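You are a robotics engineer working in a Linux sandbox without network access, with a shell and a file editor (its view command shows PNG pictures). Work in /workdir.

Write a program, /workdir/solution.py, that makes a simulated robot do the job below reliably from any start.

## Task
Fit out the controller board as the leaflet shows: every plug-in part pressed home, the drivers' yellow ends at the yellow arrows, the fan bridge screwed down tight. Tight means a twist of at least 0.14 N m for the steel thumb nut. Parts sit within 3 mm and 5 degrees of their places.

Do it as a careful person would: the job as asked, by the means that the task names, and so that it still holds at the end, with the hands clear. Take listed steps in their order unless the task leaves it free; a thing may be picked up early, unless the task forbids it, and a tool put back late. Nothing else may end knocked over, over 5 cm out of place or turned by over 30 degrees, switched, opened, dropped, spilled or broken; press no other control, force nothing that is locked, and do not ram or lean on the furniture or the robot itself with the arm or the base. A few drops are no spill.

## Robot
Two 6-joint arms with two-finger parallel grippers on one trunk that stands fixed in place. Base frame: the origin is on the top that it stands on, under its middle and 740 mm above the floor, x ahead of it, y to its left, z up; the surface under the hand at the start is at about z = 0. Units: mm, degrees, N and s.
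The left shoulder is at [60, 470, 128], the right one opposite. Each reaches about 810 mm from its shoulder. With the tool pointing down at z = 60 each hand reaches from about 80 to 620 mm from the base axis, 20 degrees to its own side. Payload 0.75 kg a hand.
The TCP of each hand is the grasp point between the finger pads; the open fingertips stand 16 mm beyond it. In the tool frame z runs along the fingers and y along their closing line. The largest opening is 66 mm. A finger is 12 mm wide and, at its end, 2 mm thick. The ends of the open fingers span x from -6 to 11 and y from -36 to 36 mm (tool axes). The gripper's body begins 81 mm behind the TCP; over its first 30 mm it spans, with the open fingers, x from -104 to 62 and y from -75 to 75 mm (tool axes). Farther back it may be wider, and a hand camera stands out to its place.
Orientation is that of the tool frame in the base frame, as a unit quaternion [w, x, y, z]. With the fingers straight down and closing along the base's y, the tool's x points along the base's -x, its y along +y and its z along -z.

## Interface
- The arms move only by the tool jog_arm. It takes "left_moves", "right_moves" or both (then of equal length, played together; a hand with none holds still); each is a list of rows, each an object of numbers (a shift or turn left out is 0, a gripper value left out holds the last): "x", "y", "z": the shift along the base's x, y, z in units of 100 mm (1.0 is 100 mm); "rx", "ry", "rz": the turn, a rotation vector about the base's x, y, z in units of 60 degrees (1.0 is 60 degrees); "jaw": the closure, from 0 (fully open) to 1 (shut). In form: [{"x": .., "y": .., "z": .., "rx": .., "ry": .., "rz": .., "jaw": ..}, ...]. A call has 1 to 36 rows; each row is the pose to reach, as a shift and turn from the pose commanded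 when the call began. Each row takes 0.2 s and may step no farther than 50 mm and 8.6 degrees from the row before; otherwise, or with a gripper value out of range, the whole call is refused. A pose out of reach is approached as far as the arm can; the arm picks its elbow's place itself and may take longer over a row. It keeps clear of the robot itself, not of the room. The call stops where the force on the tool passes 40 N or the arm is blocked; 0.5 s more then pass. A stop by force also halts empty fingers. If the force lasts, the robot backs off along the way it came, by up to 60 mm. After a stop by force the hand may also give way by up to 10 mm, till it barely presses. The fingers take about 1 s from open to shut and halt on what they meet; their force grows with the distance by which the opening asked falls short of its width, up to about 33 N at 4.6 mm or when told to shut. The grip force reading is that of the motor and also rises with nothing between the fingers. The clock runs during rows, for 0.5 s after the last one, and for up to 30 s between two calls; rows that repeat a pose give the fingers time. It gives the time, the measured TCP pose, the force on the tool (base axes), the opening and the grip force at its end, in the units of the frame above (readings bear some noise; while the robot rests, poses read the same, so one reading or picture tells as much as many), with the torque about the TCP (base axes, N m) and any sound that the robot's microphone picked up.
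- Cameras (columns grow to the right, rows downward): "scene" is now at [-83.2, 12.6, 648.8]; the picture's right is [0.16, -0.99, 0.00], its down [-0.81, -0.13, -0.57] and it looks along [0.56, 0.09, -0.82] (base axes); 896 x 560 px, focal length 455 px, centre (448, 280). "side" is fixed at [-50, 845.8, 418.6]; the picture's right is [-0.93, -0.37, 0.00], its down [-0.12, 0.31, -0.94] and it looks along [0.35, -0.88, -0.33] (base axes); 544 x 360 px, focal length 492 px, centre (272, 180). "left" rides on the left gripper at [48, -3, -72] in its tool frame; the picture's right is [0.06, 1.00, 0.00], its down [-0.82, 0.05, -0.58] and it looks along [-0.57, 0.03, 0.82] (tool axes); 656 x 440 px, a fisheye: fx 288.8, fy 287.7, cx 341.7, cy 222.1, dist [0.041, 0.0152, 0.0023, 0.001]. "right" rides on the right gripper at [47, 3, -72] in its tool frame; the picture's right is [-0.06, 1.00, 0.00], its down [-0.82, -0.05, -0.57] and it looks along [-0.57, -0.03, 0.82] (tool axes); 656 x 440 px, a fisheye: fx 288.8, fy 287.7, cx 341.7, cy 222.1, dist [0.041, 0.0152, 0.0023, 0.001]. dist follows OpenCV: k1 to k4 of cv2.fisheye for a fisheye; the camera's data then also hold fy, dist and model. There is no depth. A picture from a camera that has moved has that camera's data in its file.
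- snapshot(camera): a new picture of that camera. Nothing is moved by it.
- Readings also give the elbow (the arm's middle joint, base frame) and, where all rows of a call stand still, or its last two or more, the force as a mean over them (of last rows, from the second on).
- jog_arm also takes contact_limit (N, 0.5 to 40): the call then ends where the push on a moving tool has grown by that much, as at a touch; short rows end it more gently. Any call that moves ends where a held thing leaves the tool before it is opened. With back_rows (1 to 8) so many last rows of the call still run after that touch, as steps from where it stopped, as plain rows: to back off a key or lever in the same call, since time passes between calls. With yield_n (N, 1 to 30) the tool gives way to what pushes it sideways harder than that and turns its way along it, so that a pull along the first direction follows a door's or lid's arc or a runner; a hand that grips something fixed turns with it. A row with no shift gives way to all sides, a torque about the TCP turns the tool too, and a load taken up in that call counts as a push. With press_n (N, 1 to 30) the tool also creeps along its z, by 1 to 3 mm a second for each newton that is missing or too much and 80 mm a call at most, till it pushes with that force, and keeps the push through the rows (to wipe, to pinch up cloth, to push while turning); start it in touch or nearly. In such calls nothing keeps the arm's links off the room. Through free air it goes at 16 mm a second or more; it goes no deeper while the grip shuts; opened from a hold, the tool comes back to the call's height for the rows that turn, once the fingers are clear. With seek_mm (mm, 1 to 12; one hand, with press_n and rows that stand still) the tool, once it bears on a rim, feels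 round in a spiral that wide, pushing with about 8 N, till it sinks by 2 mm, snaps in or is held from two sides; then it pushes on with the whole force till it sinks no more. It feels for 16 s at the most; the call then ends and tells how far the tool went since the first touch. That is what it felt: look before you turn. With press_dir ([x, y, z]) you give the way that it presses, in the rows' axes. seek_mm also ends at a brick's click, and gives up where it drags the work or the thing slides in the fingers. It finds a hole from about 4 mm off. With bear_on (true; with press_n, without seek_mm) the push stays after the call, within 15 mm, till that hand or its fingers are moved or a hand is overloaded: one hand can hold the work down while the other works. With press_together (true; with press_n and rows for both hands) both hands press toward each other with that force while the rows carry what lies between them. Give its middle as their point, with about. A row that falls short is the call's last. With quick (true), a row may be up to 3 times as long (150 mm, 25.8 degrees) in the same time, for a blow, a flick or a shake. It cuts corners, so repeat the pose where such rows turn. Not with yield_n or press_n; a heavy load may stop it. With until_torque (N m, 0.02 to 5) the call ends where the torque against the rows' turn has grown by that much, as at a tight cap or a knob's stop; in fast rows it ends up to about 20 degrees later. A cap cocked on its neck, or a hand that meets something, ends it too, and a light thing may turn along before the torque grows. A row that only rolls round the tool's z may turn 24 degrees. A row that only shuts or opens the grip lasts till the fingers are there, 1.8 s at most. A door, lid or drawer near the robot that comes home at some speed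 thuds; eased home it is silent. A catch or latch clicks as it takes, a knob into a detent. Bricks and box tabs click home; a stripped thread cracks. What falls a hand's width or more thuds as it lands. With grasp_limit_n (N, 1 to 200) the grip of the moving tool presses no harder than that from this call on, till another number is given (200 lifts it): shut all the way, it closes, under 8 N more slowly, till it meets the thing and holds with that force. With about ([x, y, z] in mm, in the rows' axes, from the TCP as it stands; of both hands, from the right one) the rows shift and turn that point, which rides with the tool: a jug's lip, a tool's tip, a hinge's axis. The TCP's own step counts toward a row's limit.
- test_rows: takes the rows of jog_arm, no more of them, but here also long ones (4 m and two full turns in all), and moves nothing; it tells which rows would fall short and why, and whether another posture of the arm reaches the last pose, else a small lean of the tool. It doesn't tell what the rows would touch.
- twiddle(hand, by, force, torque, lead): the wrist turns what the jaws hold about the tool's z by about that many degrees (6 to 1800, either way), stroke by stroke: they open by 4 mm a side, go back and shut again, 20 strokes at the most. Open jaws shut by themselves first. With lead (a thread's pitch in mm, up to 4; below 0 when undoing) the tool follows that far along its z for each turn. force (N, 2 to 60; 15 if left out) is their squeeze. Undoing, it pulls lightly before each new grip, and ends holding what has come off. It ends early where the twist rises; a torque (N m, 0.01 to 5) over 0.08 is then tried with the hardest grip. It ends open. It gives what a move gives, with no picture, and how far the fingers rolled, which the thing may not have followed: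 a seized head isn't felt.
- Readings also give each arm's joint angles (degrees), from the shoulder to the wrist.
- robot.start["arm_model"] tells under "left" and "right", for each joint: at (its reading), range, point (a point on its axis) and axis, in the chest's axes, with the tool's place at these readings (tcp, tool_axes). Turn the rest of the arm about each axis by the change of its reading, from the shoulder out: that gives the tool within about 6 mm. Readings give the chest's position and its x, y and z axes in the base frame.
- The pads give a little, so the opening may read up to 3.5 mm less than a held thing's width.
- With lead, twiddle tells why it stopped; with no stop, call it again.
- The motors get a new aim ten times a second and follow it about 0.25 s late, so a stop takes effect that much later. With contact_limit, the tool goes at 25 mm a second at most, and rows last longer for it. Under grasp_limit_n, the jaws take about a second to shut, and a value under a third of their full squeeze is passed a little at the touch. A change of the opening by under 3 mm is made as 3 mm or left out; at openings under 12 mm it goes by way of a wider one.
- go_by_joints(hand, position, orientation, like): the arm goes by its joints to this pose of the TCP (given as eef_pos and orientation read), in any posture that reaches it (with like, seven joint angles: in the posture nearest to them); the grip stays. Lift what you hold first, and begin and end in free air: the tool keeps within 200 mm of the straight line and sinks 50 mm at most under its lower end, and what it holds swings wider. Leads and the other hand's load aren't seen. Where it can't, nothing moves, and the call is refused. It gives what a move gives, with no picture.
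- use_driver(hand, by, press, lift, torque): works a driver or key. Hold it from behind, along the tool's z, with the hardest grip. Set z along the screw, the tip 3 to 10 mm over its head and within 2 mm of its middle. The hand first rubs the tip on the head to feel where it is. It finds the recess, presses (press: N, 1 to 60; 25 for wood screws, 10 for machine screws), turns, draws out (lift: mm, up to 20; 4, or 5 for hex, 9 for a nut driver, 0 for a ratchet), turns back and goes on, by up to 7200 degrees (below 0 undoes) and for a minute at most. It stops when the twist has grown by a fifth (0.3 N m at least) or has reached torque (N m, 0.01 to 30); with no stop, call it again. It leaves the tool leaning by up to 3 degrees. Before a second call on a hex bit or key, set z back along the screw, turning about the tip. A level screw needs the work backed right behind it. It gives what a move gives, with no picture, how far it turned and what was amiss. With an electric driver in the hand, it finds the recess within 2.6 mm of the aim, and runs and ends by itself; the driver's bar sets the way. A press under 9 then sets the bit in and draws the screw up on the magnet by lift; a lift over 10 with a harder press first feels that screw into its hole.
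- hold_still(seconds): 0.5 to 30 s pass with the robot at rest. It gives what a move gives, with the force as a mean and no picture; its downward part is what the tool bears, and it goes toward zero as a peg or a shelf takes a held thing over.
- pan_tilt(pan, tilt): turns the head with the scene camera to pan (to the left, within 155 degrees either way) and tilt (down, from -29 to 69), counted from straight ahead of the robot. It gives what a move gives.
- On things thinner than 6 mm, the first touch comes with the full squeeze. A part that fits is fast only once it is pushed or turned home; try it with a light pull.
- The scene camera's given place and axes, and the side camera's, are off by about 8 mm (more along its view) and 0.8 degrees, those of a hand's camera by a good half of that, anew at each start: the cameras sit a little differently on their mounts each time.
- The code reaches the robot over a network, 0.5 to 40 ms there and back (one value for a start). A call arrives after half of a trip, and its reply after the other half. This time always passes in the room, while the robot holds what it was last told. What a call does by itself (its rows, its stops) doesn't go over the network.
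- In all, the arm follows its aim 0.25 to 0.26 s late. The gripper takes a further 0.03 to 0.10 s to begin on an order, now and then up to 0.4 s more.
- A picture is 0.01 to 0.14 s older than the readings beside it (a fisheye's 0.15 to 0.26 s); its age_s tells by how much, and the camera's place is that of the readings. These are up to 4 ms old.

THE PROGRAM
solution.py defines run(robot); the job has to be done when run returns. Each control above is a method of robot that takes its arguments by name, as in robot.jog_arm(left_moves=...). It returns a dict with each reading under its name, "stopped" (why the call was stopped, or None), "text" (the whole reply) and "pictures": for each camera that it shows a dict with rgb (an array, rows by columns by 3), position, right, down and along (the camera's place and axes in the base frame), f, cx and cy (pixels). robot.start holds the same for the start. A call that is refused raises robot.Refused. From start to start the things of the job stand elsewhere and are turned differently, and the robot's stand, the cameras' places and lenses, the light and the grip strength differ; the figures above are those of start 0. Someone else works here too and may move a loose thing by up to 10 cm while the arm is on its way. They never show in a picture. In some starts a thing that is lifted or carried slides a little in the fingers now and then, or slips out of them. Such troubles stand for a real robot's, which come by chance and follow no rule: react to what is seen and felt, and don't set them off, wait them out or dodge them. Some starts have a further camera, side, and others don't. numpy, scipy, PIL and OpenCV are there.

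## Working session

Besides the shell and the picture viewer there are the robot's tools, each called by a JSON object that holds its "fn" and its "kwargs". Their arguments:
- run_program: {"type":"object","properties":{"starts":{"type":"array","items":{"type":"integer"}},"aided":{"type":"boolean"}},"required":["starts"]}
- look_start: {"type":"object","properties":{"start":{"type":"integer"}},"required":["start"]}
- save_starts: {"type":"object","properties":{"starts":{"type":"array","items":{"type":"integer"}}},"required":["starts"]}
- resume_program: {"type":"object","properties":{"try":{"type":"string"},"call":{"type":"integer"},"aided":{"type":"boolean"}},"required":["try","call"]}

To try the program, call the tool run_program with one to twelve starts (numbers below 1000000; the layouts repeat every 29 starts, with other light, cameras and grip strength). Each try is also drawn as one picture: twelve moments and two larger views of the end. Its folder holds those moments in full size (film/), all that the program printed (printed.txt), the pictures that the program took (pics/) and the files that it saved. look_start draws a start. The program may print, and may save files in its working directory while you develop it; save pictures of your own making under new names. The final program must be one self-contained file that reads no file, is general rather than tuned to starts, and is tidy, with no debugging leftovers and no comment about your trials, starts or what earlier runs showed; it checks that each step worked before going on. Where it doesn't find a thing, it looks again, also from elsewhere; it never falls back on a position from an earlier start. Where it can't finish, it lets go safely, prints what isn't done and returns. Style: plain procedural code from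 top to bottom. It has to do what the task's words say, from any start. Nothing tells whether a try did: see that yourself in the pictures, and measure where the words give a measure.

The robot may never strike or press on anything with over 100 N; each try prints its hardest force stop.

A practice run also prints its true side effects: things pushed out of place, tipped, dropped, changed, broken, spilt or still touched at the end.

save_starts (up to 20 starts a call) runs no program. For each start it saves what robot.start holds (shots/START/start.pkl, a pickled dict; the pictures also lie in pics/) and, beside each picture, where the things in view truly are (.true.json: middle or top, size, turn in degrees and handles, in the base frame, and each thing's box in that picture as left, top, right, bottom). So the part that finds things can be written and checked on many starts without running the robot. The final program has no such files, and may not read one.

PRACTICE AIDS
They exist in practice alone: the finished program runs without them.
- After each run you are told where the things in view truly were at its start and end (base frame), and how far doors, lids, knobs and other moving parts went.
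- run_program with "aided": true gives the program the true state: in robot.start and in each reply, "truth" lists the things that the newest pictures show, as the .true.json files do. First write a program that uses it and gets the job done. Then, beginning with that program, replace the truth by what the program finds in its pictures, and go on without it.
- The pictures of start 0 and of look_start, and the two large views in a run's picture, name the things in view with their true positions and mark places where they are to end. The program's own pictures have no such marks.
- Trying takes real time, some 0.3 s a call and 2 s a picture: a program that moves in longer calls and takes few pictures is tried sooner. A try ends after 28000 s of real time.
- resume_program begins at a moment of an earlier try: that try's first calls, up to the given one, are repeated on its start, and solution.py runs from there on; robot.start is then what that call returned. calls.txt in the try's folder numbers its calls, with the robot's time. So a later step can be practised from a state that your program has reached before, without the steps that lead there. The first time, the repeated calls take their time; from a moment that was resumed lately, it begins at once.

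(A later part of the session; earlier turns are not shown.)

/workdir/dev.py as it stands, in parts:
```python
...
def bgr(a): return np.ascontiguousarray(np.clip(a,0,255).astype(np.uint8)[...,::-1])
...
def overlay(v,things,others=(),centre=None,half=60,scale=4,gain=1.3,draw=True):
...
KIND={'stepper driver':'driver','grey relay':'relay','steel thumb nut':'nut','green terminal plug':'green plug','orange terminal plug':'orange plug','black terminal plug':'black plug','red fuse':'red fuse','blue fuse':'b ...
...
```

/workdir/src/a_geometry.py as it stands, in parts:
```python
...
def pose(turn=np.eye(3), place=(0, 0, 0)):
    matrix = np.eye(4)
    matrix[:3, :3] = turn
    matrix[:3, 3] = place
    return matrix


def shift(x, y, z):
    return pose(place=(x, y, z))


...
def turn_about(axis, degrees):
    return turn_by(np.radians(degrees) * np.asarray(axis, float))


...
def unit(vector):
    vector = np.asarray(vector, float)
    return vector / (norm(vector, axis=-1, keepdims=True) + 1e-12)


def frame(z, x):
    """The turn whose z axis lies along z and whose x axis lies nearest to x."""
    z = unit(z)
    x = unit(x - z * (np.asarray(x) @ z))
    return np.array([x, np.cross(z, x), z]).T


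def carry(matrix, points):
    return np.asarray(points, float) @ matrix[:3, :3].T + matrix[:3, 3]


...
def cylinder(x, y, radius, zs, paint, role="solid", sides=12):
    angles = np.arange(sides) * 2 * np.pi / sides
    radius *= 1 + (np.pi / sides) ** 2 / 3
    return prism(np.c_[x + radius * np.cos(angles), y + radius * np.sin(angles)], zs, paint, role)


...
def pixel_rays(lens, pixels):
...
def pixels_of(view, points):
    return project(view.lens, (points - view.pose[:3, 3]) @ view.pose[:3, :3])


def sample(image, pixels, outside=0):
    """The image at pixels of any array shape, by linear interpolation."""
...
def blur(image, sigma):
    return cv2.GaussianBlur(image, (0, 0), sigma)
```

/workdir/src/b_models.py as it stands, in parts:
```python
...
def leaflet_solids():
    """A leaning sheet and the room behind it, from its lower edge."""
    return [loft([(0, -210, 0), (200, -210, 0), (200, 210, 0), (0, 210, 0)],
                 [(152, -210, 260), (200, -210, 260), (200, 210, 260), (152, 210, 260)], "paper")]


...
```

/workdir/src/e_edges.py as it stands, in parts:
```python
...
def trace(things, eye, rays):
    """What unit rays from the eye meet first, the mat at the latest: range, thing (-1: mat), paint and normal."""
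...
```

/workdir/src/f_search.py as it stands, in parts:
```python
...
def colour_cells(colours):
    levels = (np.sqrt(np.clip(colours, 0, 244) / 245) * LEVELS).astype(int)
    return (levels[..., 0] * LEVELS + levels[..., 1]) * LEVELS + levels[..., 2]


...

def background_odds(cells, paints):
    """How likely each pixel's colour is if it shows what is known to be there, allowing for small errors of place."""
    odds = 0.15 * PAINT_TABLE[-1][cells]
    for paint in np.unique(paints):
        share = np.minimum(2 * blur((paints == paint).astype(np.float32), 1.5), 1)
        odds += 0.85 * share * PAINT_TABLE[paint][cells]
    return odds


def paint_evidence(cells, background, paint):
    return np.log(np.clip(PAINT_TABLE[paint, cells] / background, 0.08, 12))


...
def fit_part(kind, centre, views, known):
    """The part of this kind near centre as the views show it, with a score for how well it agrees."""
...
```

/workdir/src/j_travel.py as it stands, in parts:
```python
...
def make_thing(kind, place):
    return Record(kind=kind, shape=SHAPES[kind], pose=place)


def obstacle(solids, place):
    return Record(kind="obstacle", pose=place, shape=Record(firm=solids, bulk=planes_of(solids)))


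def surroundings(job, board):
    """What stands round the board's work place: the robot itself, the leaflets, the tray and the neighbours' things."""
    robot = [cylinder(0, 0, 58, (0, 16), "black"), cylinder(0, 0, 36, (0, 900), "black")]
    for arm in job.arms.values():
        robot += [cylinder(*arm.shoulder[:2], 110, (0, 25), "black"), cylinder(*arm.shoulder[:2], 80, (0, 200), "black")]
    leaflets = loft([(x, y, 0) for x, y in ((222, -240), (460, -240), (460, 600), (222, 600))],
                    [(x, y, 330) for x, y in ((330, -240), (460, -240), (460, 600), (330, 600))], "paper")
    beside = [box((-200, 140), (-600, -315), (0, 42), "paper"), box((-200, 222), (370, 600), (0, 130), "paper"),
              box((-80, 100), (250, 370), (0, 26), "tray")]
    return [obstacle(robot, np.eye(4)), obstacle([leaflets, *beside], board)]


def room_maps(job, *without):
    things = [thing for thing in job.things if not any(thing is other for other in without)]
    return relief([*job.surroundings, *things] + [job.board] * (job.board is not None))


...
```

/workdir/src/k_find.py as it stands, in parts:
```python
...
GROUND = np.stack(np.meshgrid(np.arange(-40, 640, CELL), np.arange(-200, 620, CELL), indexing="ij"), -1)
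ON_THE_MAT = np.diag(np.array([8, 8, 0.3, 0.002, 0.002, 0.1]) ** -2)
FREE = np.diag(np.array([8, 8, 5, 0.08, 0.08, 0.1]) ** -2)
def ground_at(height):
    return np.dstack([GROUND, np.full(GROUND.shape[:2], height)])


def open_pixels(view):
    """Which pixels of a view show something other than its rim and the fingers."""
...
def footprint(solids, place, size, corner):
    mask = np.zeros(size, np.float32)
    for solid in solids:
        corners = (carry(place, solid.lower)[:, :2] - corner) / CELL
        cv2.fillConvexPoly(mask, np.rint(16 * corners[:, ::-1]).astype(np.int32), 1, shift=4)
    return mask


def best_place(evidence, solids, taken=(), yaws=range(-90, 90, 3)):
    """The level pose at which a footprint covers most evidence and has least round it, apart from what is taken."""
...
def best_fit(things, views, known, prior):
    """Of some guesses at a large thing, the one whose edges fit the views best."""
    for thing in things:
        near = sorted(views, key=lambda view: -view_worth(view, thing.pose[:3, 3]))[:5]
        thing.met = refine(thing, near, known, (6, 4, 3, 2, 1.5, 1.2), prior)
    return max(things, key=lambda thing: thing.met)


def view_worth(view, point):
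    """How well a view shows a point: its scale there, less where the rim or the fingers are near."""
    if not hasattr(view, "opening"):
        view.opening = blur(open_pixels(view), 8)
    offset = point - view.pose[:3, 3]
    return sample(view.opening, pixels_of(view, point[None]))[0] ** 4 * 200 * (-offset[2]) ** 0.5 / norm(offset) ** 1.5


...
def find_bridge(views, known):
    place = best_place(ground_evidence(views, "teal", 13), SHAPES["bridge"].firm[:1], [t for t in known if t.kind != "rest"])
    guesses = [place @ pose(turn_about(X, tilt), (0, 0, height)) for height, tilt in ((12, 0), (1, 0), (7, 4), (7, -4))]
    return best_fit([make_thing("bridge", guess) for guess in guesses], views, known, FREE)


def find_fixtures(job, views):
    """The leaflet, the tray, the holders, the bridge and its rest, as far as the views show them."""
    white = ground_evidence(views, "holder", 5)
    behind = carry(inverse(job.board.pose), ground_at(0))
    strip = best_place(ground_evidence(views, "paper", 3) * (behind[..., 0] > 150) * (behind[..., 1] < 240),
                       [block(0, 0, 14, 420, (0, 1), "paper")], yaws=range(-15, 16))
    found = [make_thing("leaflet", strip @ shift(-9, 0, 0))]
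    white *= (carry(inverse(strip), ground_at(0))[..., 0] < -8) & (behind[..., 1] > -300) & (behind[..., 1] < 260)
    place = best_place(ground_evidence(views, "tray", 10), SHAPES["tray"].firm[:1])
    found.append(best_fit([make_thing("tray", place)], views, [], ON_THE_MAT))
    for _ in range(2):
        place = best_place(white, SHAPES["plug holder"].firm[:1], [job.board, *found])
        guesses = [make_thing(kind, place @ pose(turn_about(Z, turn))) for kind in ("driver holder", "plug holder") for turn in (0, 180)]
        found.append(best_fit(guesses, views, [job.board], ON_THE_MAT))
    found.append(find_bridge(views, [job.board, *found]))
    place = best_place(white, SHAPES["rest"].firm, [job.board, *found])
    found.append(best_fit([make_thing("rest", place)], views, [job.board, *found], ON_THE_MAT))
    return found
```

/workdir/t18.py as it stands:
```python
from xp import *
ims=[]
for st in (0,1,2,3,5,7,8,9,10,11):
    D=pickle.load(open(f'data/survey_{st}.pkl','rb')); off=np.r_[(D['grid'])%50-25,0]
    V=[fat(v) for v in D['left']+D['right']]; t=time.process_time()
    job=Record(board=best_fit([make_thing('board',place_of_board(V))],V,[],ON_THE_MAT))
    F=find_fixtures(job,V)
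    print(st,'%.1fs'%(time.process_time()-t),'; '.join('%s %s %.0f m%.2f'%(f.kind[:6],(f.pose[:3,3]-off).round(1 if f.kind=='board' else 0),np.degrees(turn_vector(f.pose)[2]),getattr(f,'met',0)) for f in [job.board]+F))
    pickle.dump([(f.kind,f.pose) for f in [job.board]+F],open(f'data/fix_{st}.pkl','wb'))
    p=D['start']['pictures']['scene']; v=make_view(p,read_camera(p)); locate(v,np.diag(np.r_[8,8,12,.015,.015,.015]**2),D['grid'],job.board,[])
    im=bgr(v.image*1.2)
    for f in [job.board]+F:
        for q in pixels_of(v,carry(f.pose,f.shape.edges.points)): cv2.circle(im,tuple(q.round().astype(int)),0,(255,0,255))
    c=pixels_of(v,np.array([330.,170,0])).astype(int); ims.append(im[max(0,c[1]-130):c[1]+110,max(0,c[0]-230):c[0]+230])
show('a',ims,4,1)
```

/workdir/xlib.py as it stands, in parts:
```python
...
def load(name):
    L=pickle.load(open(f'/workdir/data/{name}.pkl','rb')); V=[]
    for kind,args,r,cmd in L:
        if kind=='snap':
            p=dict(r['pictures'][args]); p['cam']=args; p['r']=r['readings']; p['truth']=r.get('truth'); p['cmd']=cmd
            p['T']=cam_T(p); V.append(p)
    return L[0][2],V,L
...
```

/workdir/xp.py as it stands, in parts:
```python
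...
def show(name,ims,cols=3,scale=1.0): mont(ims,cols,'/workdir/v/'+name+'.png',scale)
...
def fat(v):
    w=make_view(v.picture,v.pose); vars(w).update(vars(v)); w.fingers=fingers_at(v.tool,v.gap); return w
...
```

View /workdir/v/a.png

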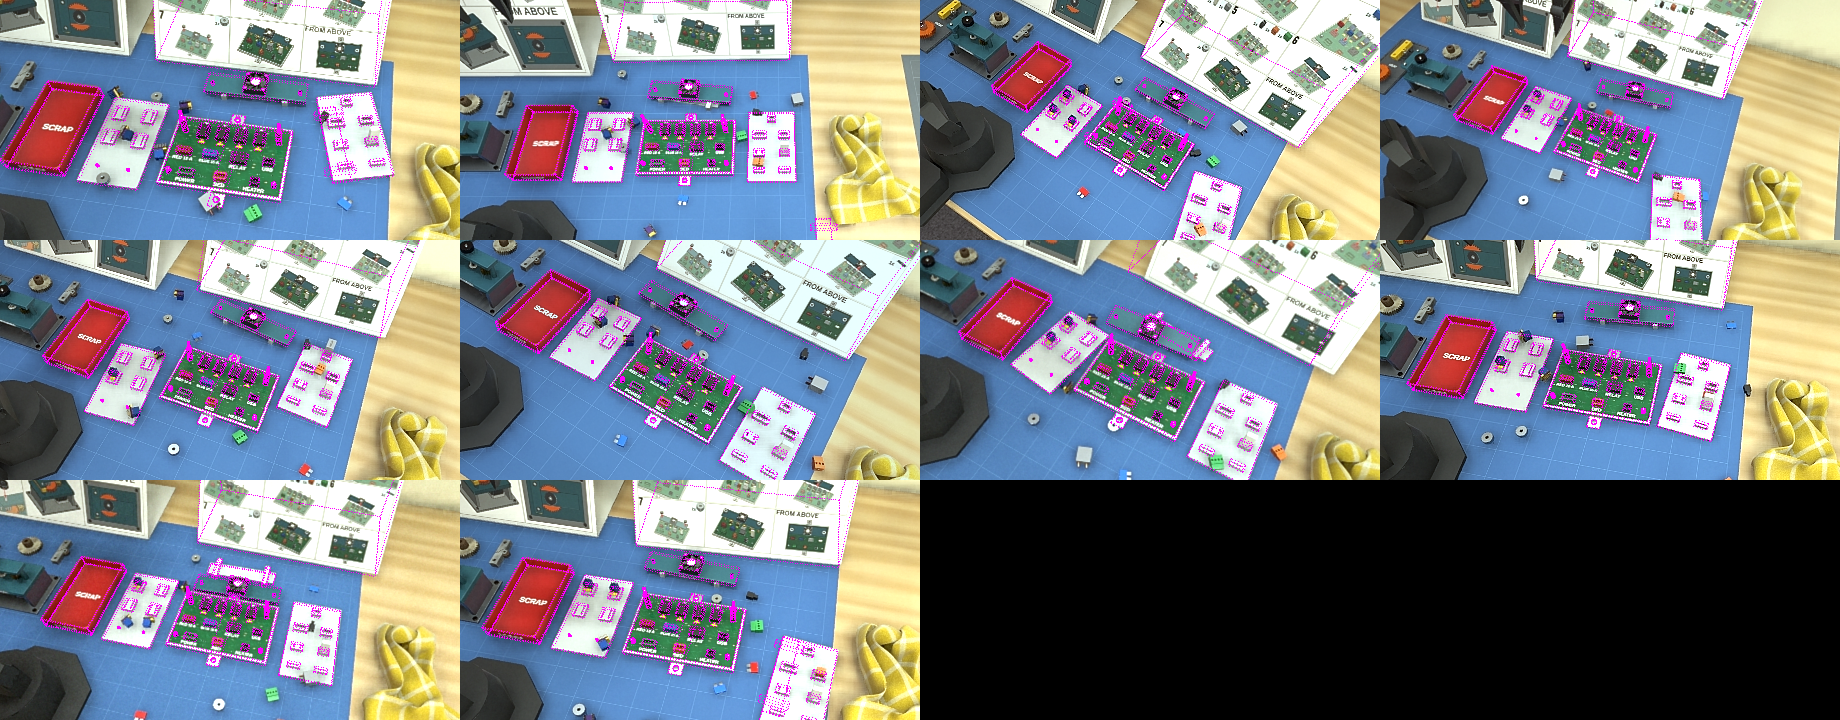

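```bash
cd /workdir && python - <<'EOF'
s=open('src/k_find.py').read()
s=s.replace('''    guesses = [place @ pose(turn_about(X, tilt), (0, 0, height)) for height, tilt in ((12, 0), (1, 0), (7, 4), (7, -4))]
    return best_fit([make_thing("bridge", guess) for guess in guesses], views, known, FREE)
''','''    lies = ((12, X, 0), (1, X, 0), (7, X, 4), (7, X, -4), (7, Y, 14), (7, Y, -14))
    guesses = [make_thing("bridge", place @ pose(turn_about(axis, tilt), (0, 0, height))) for height, axis, tilt in lies]
    return best_fit([best_fit(guesses, views, known, FREE)], views, known, FREE)
''')
s=s.replace('''    place = best_place(white, SHAPES["rest"].firm, [job.board, *found])
    found.append(best_fit([make_thing("rest", place)], views, [job.board, *found], ON_THE_MAT))
    return found
''','''    rest = best_fit([make_thing("rest", best_place(white, SHAPES["rest"].firm, [job.board, *found]))], views, found, ON_THE_MAT)
    if rest.met < 0.35:
        rest.pose = pose(frame(Z, found[-1].pose[:3, 0]), found[-1].pose[:3, 3] * [1, 1, 0])
    return [*found, rest]


# ---------------------------------------------------------------- finding the small parts

TELLING_PAINTS = {"driver": ("navy", "purple", "yellow", "gold"), "red fuse": ("red",), "blue fuse": ("blue",), "relay": ("grey",),
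                  "memory stick": ("cream",), "green plug": ("green",), "orange plug": ("orange",), "black plug": ("black",),
                  "nut": ("steel",)}
HEIGHTS = (4, 10, 16, 23, 32)


def expectation(view, known):
    """For every other pixel of a view: its colour's cell, how likely known things make that, and their range."""
    rows, columns = view.valid.shape
    rays = pixel_rays(view.lens, np.stack(np.meshgrid(np.arange(0, columns, 2), np.arange(0, rows, 2)), -1)) @ view.pose[:3, :3].T
    hits = trace(known, view.pose[:3, 3], rays.reshape(-1, 3))
    cells = colour_cells(view.smooth[::2, ::2])
    odds = background_odds(cells, hits.paints.reshape(cells.shape), 0.9)
    return cells, odds, (hits.ranges.reshape(cells.shape) * open_pixels(view)[::2, ::2]).astype(np.float32)


def part_evidence(views, known, kinds):
    """For each kind, height and cell of the ground: how strongly the views speak for such a part there."""
    points = np.array([ground_at(height) for height in HEIGHTS], np.float32)
    totals, weights = dict.fromkeys(kinds, 0), 0.25
    for view in views:
        cells, odds, ranges = expectation(view, known)
        pixels = (pixels_of(view, points) / 2).astype(np.float32)
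        reach = norm(points - view.pose[:3, 3], axis=-1)
        weight = (sample(ranges, pixels) > reach - 8) * (view.pose[2, 3] / reach) ** 2 * (200 / reach)
        weights = weights + weight
        for kind in kinds:
            evidence = np.max([paint_evidence(cells, odds, PAINT_NAMES.index(paint)) for paint in TELLING_PAINTS[kind]], 0)
            totals[kind] = totals[kind] + weight * sample(np.maximum(evidence, -0.7).astype(np.float32), pixels)
    return {kind: np.array([blur(level, 1.8) for level in total / weights]) for kind, total in totals.items()}


def peaks(evidence, allowed, count):
    """The places of the highest separate peaks, with their heights."""
    best = np.where(allowed, evidence.max(0), -9).astype(np.float32)
    i, k = np.nonzero((best == cv2.dilate(best, np.ones((11, 11)))) & (best > 0))
    order = np.argsort(-best[i, k])[:count]
    return [(best[a, b], np.r_[GROUND[a, b], HEIGHTS[evidence[:, a, b].argmax()]]) for a, b in zip(i[order], k[order])]


def work_area(job):
    """The cells of the ground on which a part may lie."""
    places = carry(inverse(job.board.pose), ground_at(0))
    allowed = (places[..., 1] > -320) & (places[..., 1] < 255) & (places[..., 0] > -300)
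    for thing in job.things:
        if thing.kind == "leaflet":
            allowed &= carry(inverse(thing.pose), ground_at(0))[..., 0] < -5
    return allowed & (footprint(job.surroundings[0].shape.firm, np.eye(4), allowed.shape, GROUND[0, 0]) == 0)
''')
open('src/k_find.py','w').write(s)
s=open('src/f_search.py').read()
s=s.replace("def background_odds(cells, paints):","def background_odds(cells, paints, error=1.5):").replace("astype(np.float32), 1.5), 1)","astype(np.float32), error), 1)")
open('src/f_search.py','w').write(s)
s=open('src/j_travel.py').read()
a=s.index('def surroundings'); b=s.index('def room_maps')
s=s[:a]+'''def surroundings(job, board):
    """What the hands keep away from without looking: the robot itself and all that lies beside the board's work place."""
    robot = [cylinder(0, 0, 52, (0, 16), "black"), cylinder(0, 0, 36, (0, 900), "black")]
    for arm in job.arms.values():
        robot += [cylinder(*arm.shoulder[:2], 104, (0, 25), "black"), cylinder(*arm.shoulder[:2], 80, (0, 200), "black")]
    beside = [box((-200, 140), (-600, -290), (0, 42), "paper"), box((-200, 222), (365, 600), (0, 130), "paper")]
    return [obstacle(robot, np.eye(4)), obstacle(beside, board), obstacle(leaflet_solids(), board @ shift(192, 450, 0))]


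'''+s[b:]
open('src/j_travel.py','w').write(s)
EOF
cat >> xp.py <<'EOF'
def load_job(st):
    D=pickle.load(open(f'/workdir/data/survey_{st}.pkl','rb')); off=np.r_[(D['grid'])%50-25,0]
    V=[fat(v) for v in D['left']+D['right']]
    F=[make_thing(k,p) for k,p in pickle.load(open(f'/workdir/data/fix_{st}.pkl','rb'))]
    job=Record(board=F[0],things=F[1:],arms=D['arms'],grid=D['grid']); job.surroundings=surroundings(job,job.board.pose)
    T=[(KIND[o['name']],np.array(o['centre'])+off,o) for o in D['truth'] if o['name'] in KIND]
    return job,V,T,D
EOF
timeout 400 python t18.py | cut -c1-30,150-
cat > t19.py <<'EOF'
from xp import *
for st in (0,1,2,3,5,7,8,9,10,11):
    job,V,T,D=load_job(st); t=time.process_time()
    E=part_evidence(V,[job.board]+job.things,list(TELLING_PAINTS)); al=work_area(job)
    s='%d %.0fs '%(st,time.process_time()-t)
    for k in E:
        P=peaks(E[k],al,{'driver':6,'nut':5}.get(k,3)); s+=' |'+k[:5]+' '
        for h,p in P:
            d=[(norm(p[:2]-c[:2]),kk) for kk,c,o in T]; dd,kk=min(d)
            s+='%.1f%s '%(h,'' if dd>13 else '*' if kk==k else '('+kk[:3]+')')
    print(s)
EOF
timeout 500 python t19.py
```

```text
0 5.0s board [284.7 169.7  -0.290. 348.   0.] -0 m0.79; bridge [429. 150.  11.] 1 m0.55; rest [429. 150.   0.] 1 m0.04
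1 5.0s board [284.7 169.8  -0.290.  -8.  -0.] 0 m0.78; bridge [422. 173.  11.] -5 m0.68; rest [422. 173.   0.] -5 m0.21
2 5.1s board [284.8 169.7  -0. [239. 344.   0.] -1 m0.65; bridge [421. 161.  11.] 0 m0.58; rest [421. 161.   0.] 0 m0.21
3 5.1s board [284.7 169.7  -0.290. 348.   0.] -0 m0.69; bridge [443. 157.  11.] 8 m0.53; rest [443. 157.   0.] 8 m0.20
5 5.2s board [284.7 169.7  -0.366.  -1.  -0.] -4 m0.70; bridge [460. 164.  12.] -9 m0.56; rest [460. 164.   0.] -9 m0.19
7 5.1s board [284.8 169.7  -0.290.  -8.  -0.] 0 m0.75; bridge [445. 248.  12.] -6 m0.55; rest [445. 248.   0.] -6 m0.19
8 4.8s board [284.7 169.7  -0.[290.  -8.  -0.] 0 m0.75; bridge [407. 205.  12.] 1 m0.55; rest [426. 159.   1.] -10 m0.55
9 4.8s board [284.8 169.7  -0.[290. 348.   0.] -0 m0.78; bridge [462. 158.  12.] 5 m0.55; rest [462. 158.   0.] 5 m0.24
10 5.0s board [284.8 169.7  -0[290. 348.   0.] 0 m0.82; bridge [379. 166.   3.] 1 m0.60; rest [427. 169.   0.] 1 m0.55
11 5.3s board [284.7 169.7  -0[290. 348.   0.] 0 m0.71; bridge [424. 191.  11.] -2 m0.52; rest [424. 191.   0.] -2 m0.10
0 4s  |drive 2.3 2.3 2.3 2.3 2.2 2.2  |red f 1.9* 0.6 0.5  |blue  2.2(dri) 1.8(dri) 0.9*  |relay 2.0* 1.9 1.8(nut)  |memor 2.0 1.8 1.7  |green 2.3* 0.5  |orang 2.0* 0.6 0.6  |black 2.1 2.0 1.8  |nut 1.8 1.7 1.7 1.7(dri) 1.7 
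1 3s  |drive 2.3 2.3 2.3 2.3 2.3 2.3(ora)  |red f 2.1* 0.6 0.5  |blue  2.1(dri) 1.5(dri) 1.5*  |relay 2.3* 2.0 1.9  |memor 2.0 2.0 2.0  |green 2.3* 0.2 0.0  |orang 2.3* 0.6 0.5  |black 2.1 1.9 1.8  |nut 1.8 1.7 1.7 1.7 1.7 
2 4s  |drive 2.3 2.3 2.3 2.3 2.3(ora) 2.3  |red f 1.4* 0.5 0.4  |blue  2.1(dri) 2.1(dri) 2.1(dri)  |relay 2.2* 2.0 2.0  |memor 2.0 1.9 1.8  |green 2.3* 0.4  |orang 2.3* 0.9 0.7  |black 2.1 2.0 1.9  |nut 1.8 1.8 1.7 1.7 1.6 
3 3s  |drive 2.3 2.3 2.3 2.3 2.3 2.2  |red f 2.1* 0.4 0.4  |blue  2.1(dri) 2.0(dri) 1.6*  |relay 2.2 2.0 2.0*  |memor 2.0 2.0 2.0  |green 2.2* 0.5  |orang 2.1* 0.9 0.7  |black 2.1 2.0 1.8  |nut 1.8 1.8(dri) 1.8 1.7 1.7 
5 3s  |drive 2.3 2.3 2.3 2.3 2.2(ora) 2.1  |red f 1.8* 0.3 0.3  |blue  2.1(dri) 2.0(dri) 1.6(dri)  |relay 2.1* 2.0 2.0  |memor 2.2 2.1 2.1  |green 2.3* 0.3  |orang 2.0* 0.8 0.8  |black 2.1 1.8 1.7*  |nut 1.7 1.7 1.7 1.7 1.7 
7 3s  |drive 2.3 2.3 2.3 2.3 2.3 2.2(ora)  |red f 2.0* 0.4 0.4  |blue  1.9(dri) 1.5(dri) 1.1*  |relay 2.1* 1.9 1.9  |memor 2.2 2.1 2.1  |green 2.3* 0.4  |orang 2.0* 0.7 0.5  |black 1.9 1.8 1.8  |nut 1.9(dri) 1.8 1.7 1.7 1.7 
8 3s  |drive 2.3 2.3 2.3 2.3 2.2 2.2  |red f 1.9* 0.4 0.4  |blue  2.2(dri) 2.1(dri) 1.5(dri)  |relay 2.1* 2.0 1.9  |memor 2.0 2.0 2.0  |green 2.3* 0.3  |orang 2.1* 0.7 0.6  |black 2.1 1.9 1.8  |nut 1.8(dri) 1.7 1.7 1.7 1.7 
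9 3s  |drive 2.3 2.3 2.3 2.3 2.3 2.3(ora)  |red f 1.3* 0.5 0.5  |blue  2.1(dri) 2.1(dri) 1.8*  |relay 2.3* 2.1 2.0  |memor 2.0 1.9 1.9  |green 2.3* 0.4  |orang 2.2* 0.8 0.6  |black 2.2 2.1 1.9  |nut 1.8 1.7 1.7 1.7 1.7 
10 3s  |drive 2.3 2.3 2.3 2.3 2.3 2.2*  |red f 1.4* 0.4 0.4  |blue  2.1(dri) 2.1(dri) 2.0(dri)  |relay 2.0 2.0 2.0  |memor 2.0 2.0 1.8  |green 2.2* 0.3  |orang 2.2* 1.1 0.9  |black 2.1 2.1 1.6  |nut 1.8 1.8 1.7 1.7 1.7 
11 3s  |drive 2.3 2.3 2.3 2.3 2.3 2.3  |red f 2.1* 0.6 0.6  |blue  2.1(dri) 2.1(dri) 1.8(dri)  |relay 2.1* 1.8 1.8  |memor 1.9 1.7 1.7  |green 2.3* 0.7  |orang 1.7* 0.7 0.6  |black 2.1 2.0 1.5*  |nut 1.8 1.8 1.7 1.7 1.7 
```

```bash
cd /workdir && cat > t19.py <<'EOF'
from xp import *
ims=[]
for st in (0,7):
    job,V,T,D=load_job(st); t=time.process_time()
    E=part_evidence(V,[job.board]+job.things,list(TELLING_PAINTS)); al=work_area(job)
    for k in ('driver','blue fuse','relay','memory stick','black plug','nut'):
        im=cv2.applyColorMap(np.clip(E[k].max(0)*al*100,0,255).astype(np.uint8),cv2.COLORMAP_INFERNO)
        for kk,c,o in T:
            if kk==k: cv2.circle(im,tuple(((c[:2]-GROUND[0,0])/2)[::-1].astype(int)),10,(0,255,0))
        ims.append(im[::-1,::-1][30:,80:])
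    for P,nm in (((400,-130),'wood'),((200,-115),'wood'),((100,-150),'wood')):
        print([sample(v.smooth,pixels_of(v,np.array([[*P,0.]])))[0].round().tolist() for v in V[10:] if view_worth(v,np.array([*P,0.]))>0.3][:3])
show('a',ims,6,0.95)
EOF
timeout 500 python t19.py
```

```text
[[191.0, 171.0, 118.0], [200.0, 181.0, 123.0], [209.0, 189.0, 131.0]]
[[195.0, 182.0, 135.0], [183.0, 171.0, 124.0]]
[[146.0, 132.0, 52.0]]
[[201.0, 187.0, 137.0], [202.0, 187.0, 137.0], [184.0, 177.0, 133.0]]
[[177.0, 167.0, 131.0], [155.0, 142.0, 107.0]]
[[186.0, 184.0, 125.0]]
```

View /workdir/v/a.png

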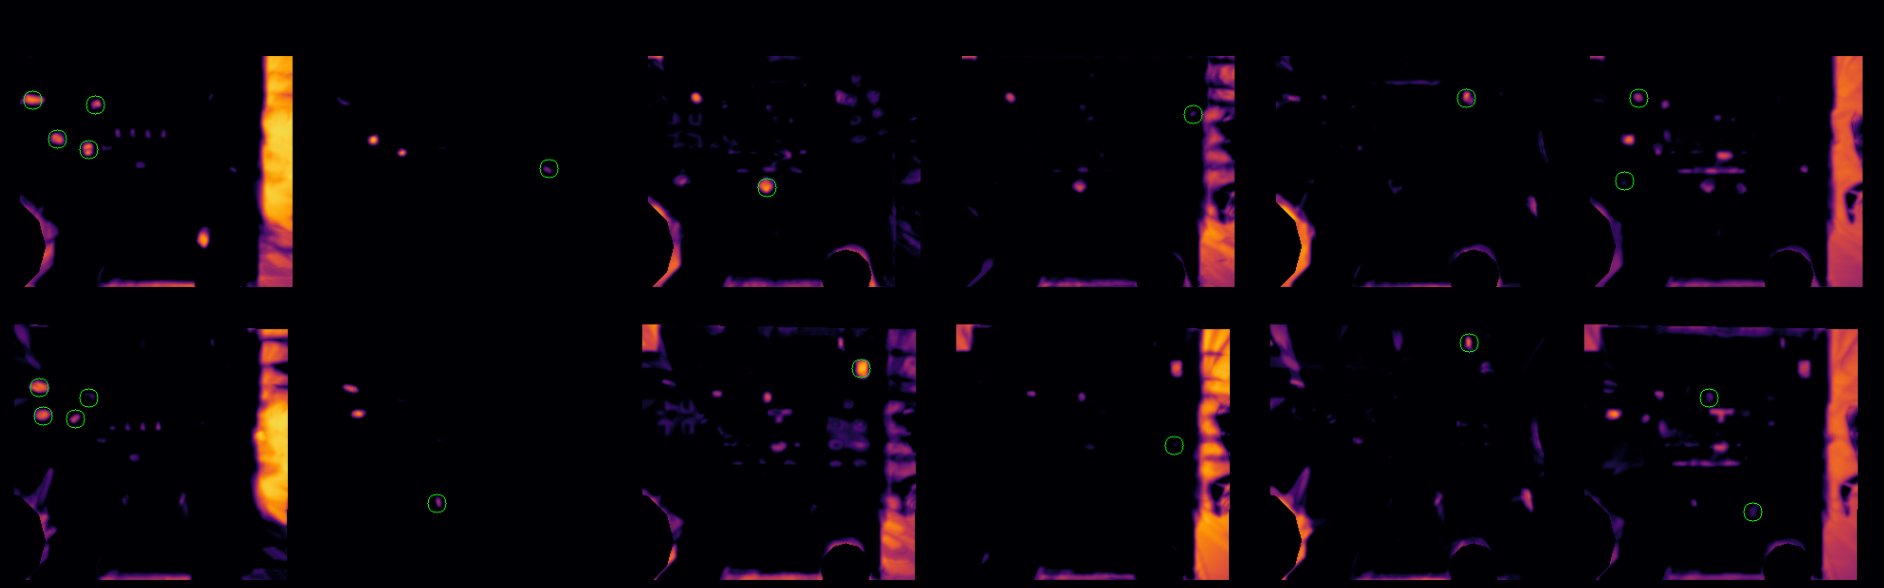

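```bash
cd /workdir && cat >> src/k_find.py <<'EOF'


def best_views(views, point, count):
    """Some views that show a point well and from different sides."""
    worths, sides, chosen = np.array([view_worth(view, point) for view in views]), unit([view.pose[:3, 3] - point for view in views]), []
    for _ in range(count):
        index = worths.argmax()
        if worths[index] > 0.03:
            chosen.append(views[index])
            worths = worths * np.minimum(1, norm(sides - sides[index], axis=1) / 0.6)
    return chosen
EOF
cat > t20.py <<'EOF'
from xp import *
C={k:[] for k in PAINTS}; OUT={}
for st in map(int,sys.argv[2:]):
    job,V,T,D=load_job(st); t=time.process_time(); known=[job.board]+job.things; P=[]; s=''
    for k,c,o in T:
        f=fit_part(k,c,best_views(V,c,4),known)[0]; d=norm(carry(f.pose,f.shape.middle)-c); tilt=np.degrees(np.arccos(f.pose[2,2]))
        s+='%s %.1f m%.2f c%.0f %s| '%(k[:5],d,f.met,f.colour,'' if abs(tilt-o.get('tilt',0))<12 else 'TILT %.0f/%.0f'%(tilt,o.get('tilt',0)))
        f.ok=d<3; P.append(f)
    print(st,'%.0fs'%(time.process_time()-t),s); OUT[st]=[(f.kind,f.pose,f.ok) for f in P]
    for v in V:
        rays=pixel_rays(v.lens,np.stack(np.meshgrid(np.arange(656),np.arange(440)),-1))@v.pose[:3,:3].T
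        h=trace(known+P,v.pose[:3,3],rays.reshape(-1,3)); pa=h.paints.reshape(440,656).astype(np.uint8)
        ok=(cv2.morphologyEx(pa,cv2.MORPH_GRADIENT,np.ones((3,3)))==0)&(open_pixels(v)>0)&(h.ranges.reshape(440,656)<300)&np.array([True]*len(known)+[f.ok for f in P]+[True])[h.things].reshape(440,656)
        isnut=np.array([False]*len(known)+[f.kind=='nut' for f in P]+[False])[h.things].reshape(440,656)
        for i,k in enumerate(PAINTS):
            c=v.smooth[ok&(pa==i)&~isnut]; C[k].append(c[::max(1,len(c)//300)])
        C.setdefault('nut',[]).append(v.smooth[ok&isnut&(pa==PAINT_NAMES.index('steel'))])
pickle.dump(({k:np.concatenate(c) for k,c in C.items()},OUT),open(f'data/paints{sys.argv[1]}.pkl','wb'))
EOF
(timeout 550 python t20.py a 0 1 2 3 5 > /tmp/a.txt 2>&1 &) ; timeout 550 python t20.py b 7 8 9 10 11; sleep 5; cat /tmp/a.txt
```

```text
7 11s drive 0.5 m0.47 c203 | drive 0.5 m0.57 c353 | drive 0.3 m0.59 c373 | drive 0.8 m0.54 c-104 | red f 0.5 m0.86 c514 | blue  0.6 m0.73 c265 | relay 0.4 m0.80 c1080 | memor 2.1 m0.50 c-86 | green 0.3 m0.65 c997 | orang 0.9 m0.69 c498 | black 0.4 m0.76 c68 | nut 0.4 m0.82 c186 | nut 4.2 m0.40 c25 TILT 132/0| 
8 8s drive 0.2 m0.60 c354 | drive 0.6 m0.55 c599 | drive 0.8 m0.66 c335 | drive 0.5 m0.61 c368 | red f 0.6 m0.85 c469 | blue  0.4 m0.84 c224 | relay 2.0 m0.31 c756 TILT 60/90| memor 1.5 m0.43 c71 | green 0.9 m0.67 c983 | orang 0.7 m0.69 c531 | black 0.4 m0.76 c230 | nut 1.1 m0.81 c104 | nut 0.1 m0.81 c224 | 
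9 9s drive 0.4 m0.50 c344 | drive 0.7 m0.51 c149 | drive 0.2 m0.53 c510 | drive 0.8 m0.58 c351 | red f 0.2 m0.63 c280 | blue  1.0 m0.67 c320 | relay 0.6 m0.80 c976 | memor 2.8 m0.51 c55 | green 0.4 m0.75 c949 | orang 0.5 m0.76 c745 | black 0.9 m0.75 c377 | nut 0.6 m0.74 c24 | nut 0.8 m0.82 c195 | 
10 8s drive 0.6 m0.64 c534 | drive 0.7 m0.61 c496 | drive 0.4 m0.73 c494 | drive 0.3 m0.53 c392 | red f 0.3 m0.93 c326 | blue  1.0 m0.80 c454 | relay 1.0 m0.65 c601 | memor 1.5 m0.47 c-38 | green 0.6 m0.76 c798 | orang 0.2 m0.87 c618 | black 0.4 m0.68 c179 | nut 0.9 m0.78 c146 | nut 1.2 m0.86 c60 | 
11 8s drive 0.4 m0.58 c389 | drive 0.4 m0.54 c346 | drive 0.1 m0.49 c545 | drive 0.4 m0.61 c398 | red f 0.7 m0.79 c604 | blue  0.7 m0.72 c93 | relay 0.7 m0.76 c551 | memor 10.2 m0.18 c377 TILT 124/0| green 0.5 m0.71 c930 | orang 0.4 m0.60 c424 | black 0.8 m0.78 c100 | nut 0.8 m0.81 c341 | nut 1.0 m0.70 c65 | 
0 11s drive 0.9 m0.58 c469 | drive 1.1 m0.45 c420 | drive 0.4 m0.51 c116 | drive 0.9 m0.61 c364 | red f 0.5 m0.80 c438 | blue  1.1 m0.77 c197 | relay 0.5 m0.82 c954 | memor 1.4 m0.53 c254 | green 0.7 m0.74 c665 | orang 0.7 m0.86 c662 | black 0.6 m0.71 c334 | nut 0.7 m0.69 c-82 | nut 0.7 m0.79 c285 | 
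1 8s drive 0.5 m0.64 c606 | drive 0.6 m0.62 c335 | drive 0.7 m0.65 c439 | drive 0.6 m0.57 c92 | red f 0.5 m0.88 c518 | blue  0.3 m0.87 c381 | relay 0.4 m0.81 c946 | memor 1.4 m0.46 c31 | green 0.4 m0.69 c834 | orang 0.2 m0.76 c799 | black 0.7 m0.73 c291 | nut 1.4 m0.81 c109 | nut 0.6 m0.81 c127 | 
2 9s drive 0.6 m0.49 c454 | drive 0.4 m0.58 c427 | drive 0.4 m0.56 c357 | drive 0.7 m0.58 c391 | red f 0.6 m0.83 c310 | blue  0.5 m0.80 c409 | relay 0.7 m0.82 c960 | memor 1.1 m0.48 c279 | green 0.7 m0.75 c715 | orang 0.2 m0.76 c743 | black 0.3 m0.69 c225 | nut 0.8 m0.86 c339 | nut 0.8 m0.85 c223 | 
3 9s drive 0.8 m0.45 c200 | drive 0.7 m0.44 c-67 | drive 0.4 m0.45 c501 | drive 0.7 m0.35 c427 | red f 0.6 m0.82 c552 | blue  0.7 m0.66 c278 | relay 0.4 m0.75 c888 | memor 1.9 m0.49 c95 | green 0.6 m0.68 c613 | orang 0.6 m0.62 c734 | black 0.6 m0.77 c195 | nut 0.7 m0.78 c242 | nut 4.3 m0.48 c263 TILT 56/0| 
5 8s drive 0.5 m0.55 c463 | drive 0.8 m0.60 c504 | drive 0.8 m0.60 c423 | drive 0.9 m0.58 c456 | red f 1.0 m0.83 c310 | blue  0.8 m0.83 c498 | relay 0.9 m0.66 c777 | memor 0.8 m0.48 c79 | green 0.4 m0.77 c721 | orang 0.2 m0.66 c800 | black 0.4 m0.71 c296 | nut 1.1 m0.84 c92 | nut 1.1 m0.82 c191 | 
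```

```bash
cd /workdir && cat > t21.py <<'EOF'
from xp import *
A,Oa=pickle.load(open('data/paintsa.pkl','rb')); B,Ob=pickle.load(open('data/paintsb.pkl','rb'))
rows=[]
for k in A:
    c=np.r_[A[k],B[k]]
    if len(c)<20: continue
    c=c[np.argsort(c.sum(1))]; n=len(c)
    idx=PAINT_NAMES.index(k if k!='nut' else 'steel'); ll=np.log(PAINT_TABLE[idx][colour_cells(c)]); 
    print('%-13s n%6d'%(k,n),PAINT_COLOURS[idx].astype(int),'p10',np.median(c[int(.05*n):int(.15*n)],0).astype(int),'p50',np.median(c[int(.4*n):int(.6*n)],0).astype(int),'p90',np.median(c[int(.85*n):int(.95*n)],0).astype(int),'ll %.1f'%ll.mean(),'vs unk %.1f'%np.mean(ll-np.log(PAINT_TABLE[-1][colour_cells(c)])))
    im=c[np.linspace(0,n-1,16*300).astype(int)].reshape(300,16,3).transpose(1,0,2); im=cv2.resize(bgr(im),(600,24),interpolation=cv2.INTER_NEAREST); im=cv2.copyMakeBorder(im,0,2,110,0,0); cv2.putText(im,k,(2,17),0,0.45,(255,255,255)); rows.append(im)
show('a',rows,2)
O={**Oa,**Ob}; ims=[]
for st in (0,2,7,11):
    job,V,T,D=load_job(st); k,P,ok=[p for p in O[st] if p[0]=='memory stick'][0]; t=make_thing(k,P); c=carry(P,t.shape.middle)
    for v in best_views(V,c,3): ims.append(overlay(v,[t],job.things,c,30,4,1.0))
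show('b',ims,6)
EOF
timeout 200 python t21.py
```

```text
mat           n 51234 [ 72 110 156] p10 [ 57  84 117] p50 [ 72 110 155] p90 [ 86 132 179] ll -5.9 vs unk 3.7
holder        n 50832 [205 202 192] p10 [126 134 129] p50 [176 190 186] p90 [208 226 222] ll -5.8 vs unk 0.9
pcb           n 49336 [ 35 105  52] p10 [32 87 53] p50 [ 56 112  75] p90 [156 187 179] ll -7.4 vs unk 1.6
steel         n 54456 [200 200 198] p10 [ 70  94 121] p50 [183 203 212] p90 [225 250 263] ll -6.3 vs unk 0.3
brass         n 27300 [150 130  40] p10 [20 44  7] p50 [39 56 17] p90 [114 102  42] ll -9.7 vs unk 2.6
yellow        n 13047 [225 185  40] p10 [149 135  37] p50 [188 181  55] p90 [206 206 112] ll -8.6 vs unk 2.6
socket        n 43833 [62 60 58] p10 [11 22 12] p50 [48 52 49] p90 [80 87 86] ll -6.9 vs unk 1.3
hole          n 51487 [18 17 16] p10 [15 15 12] p50 [52 56 51] p90 [104 111 109] ll -8.2 vs unk 0.1
red socket    n 15174 [150  45  42] p10 [57 31 20] p50 [123  59  55] p90 [145  94  92] ll -7.5 vs unk 2.5
blue socket   n 16759 [ 55  90 165] p10 [15 37 54] p50 [ 47  78 124] p90 [ 82 111 159] ll -6.8 vs unk 3.0
green socket  n  7790 [ 50 130  55] p10 [17 48 21] p50 [45 95 55] p90 [ 73 133  89] ll -7.0 vs unk 2.8
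orange socket n  8479 [200 100  45] p10 [57 38 13] p50 [109  68  35] p90 [164 110  73] ll -8.6 vs unk 1.8
teal          n 32942 [ 50 105 110] p10 [46 74 82] p50 [ 62 105 115] p90 [ 79 124 134] ll -5.5 vs unk 4.0
black         n 44914 [50 48 45] p10 [19 24 21] p50 [50 52 51] p90 [133 147 145] ll -6.5 vs unk 1.0
navy          n 23564 [ 35  65 135] p10 [ 35  61 105] p50 [ 48  86 154] p90 [ 84 145 238] ll -7.2 vs unk 2.4
groove        n    36 [12 20 45] p10 [ 9 18 37] p50 [23 40 78] p90 [51 67 98] ll -9.2 vs unk 0.8
purple        n  4476 [ 85  40 115] p10 [61 45 86] p50 [ 77  63 113] p90 [116 110 150] ll -7.4 vs unk 1.9
gold          n   329 [170 135  55] p10 [65 59 36] p50 [109  95  42] p90 [142 134  80] ll -7.3 vs unk 2.3
copper        n   735 [130  80  45] p10 [33 30 27] p50 [49 43 40] p90 [108  86  72] ll -6.6 vs unk 1.5
red           n 14777 [205  38  32] p10 [134  44  40] p50 [186  65  60] p90 [210 140 141] ll -7.6 vs unk 2.5
blue          n 13705 [ 48 115 190] p10 [ 46  91 155] p50 [ 60 123 206] p90 [121 173 244] ll -6.0 vs unk 3.7
green         n 32728 [ 65 165  75] p10 [38 86 50] p50 [ 73 157  94] p90 [103 194 127] ll -7.6 vs unk 2.7
orange        n 22149 [220 108  45] p10 [98 59 36] p50 [183 116  70] p90 [218 157 106] ll -8.2 vs unk 2.0
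grey          n 20966 [150 148 143] p10 [54 60 64] p50 [142 152 151] p90 [169 184 186] ll -6.1 vs unk 0.7
cream         n 25251 [225 218 200] p10 [115 117 107] p50 [159 164 148] p90 [209 228 228] ll -5.8 vs unk 0.8
tray          n 15972 [165  28  25] p10 [77 24 29] p50 [133  39  37] p90 [174  59  55] ll -6.9 vs unk 2.9
paper         n 22207 [230 222 205] p10 [63 85 81] p50 [195 209 202] p90 [231 245 236] ll -6.7 vs unk -0.2
nut           n 31831 [200 200 198] p10 [53 73 98] p50 [146 156 152] p90 [211 239 251] ll -6.5 vs unk 0.1
```

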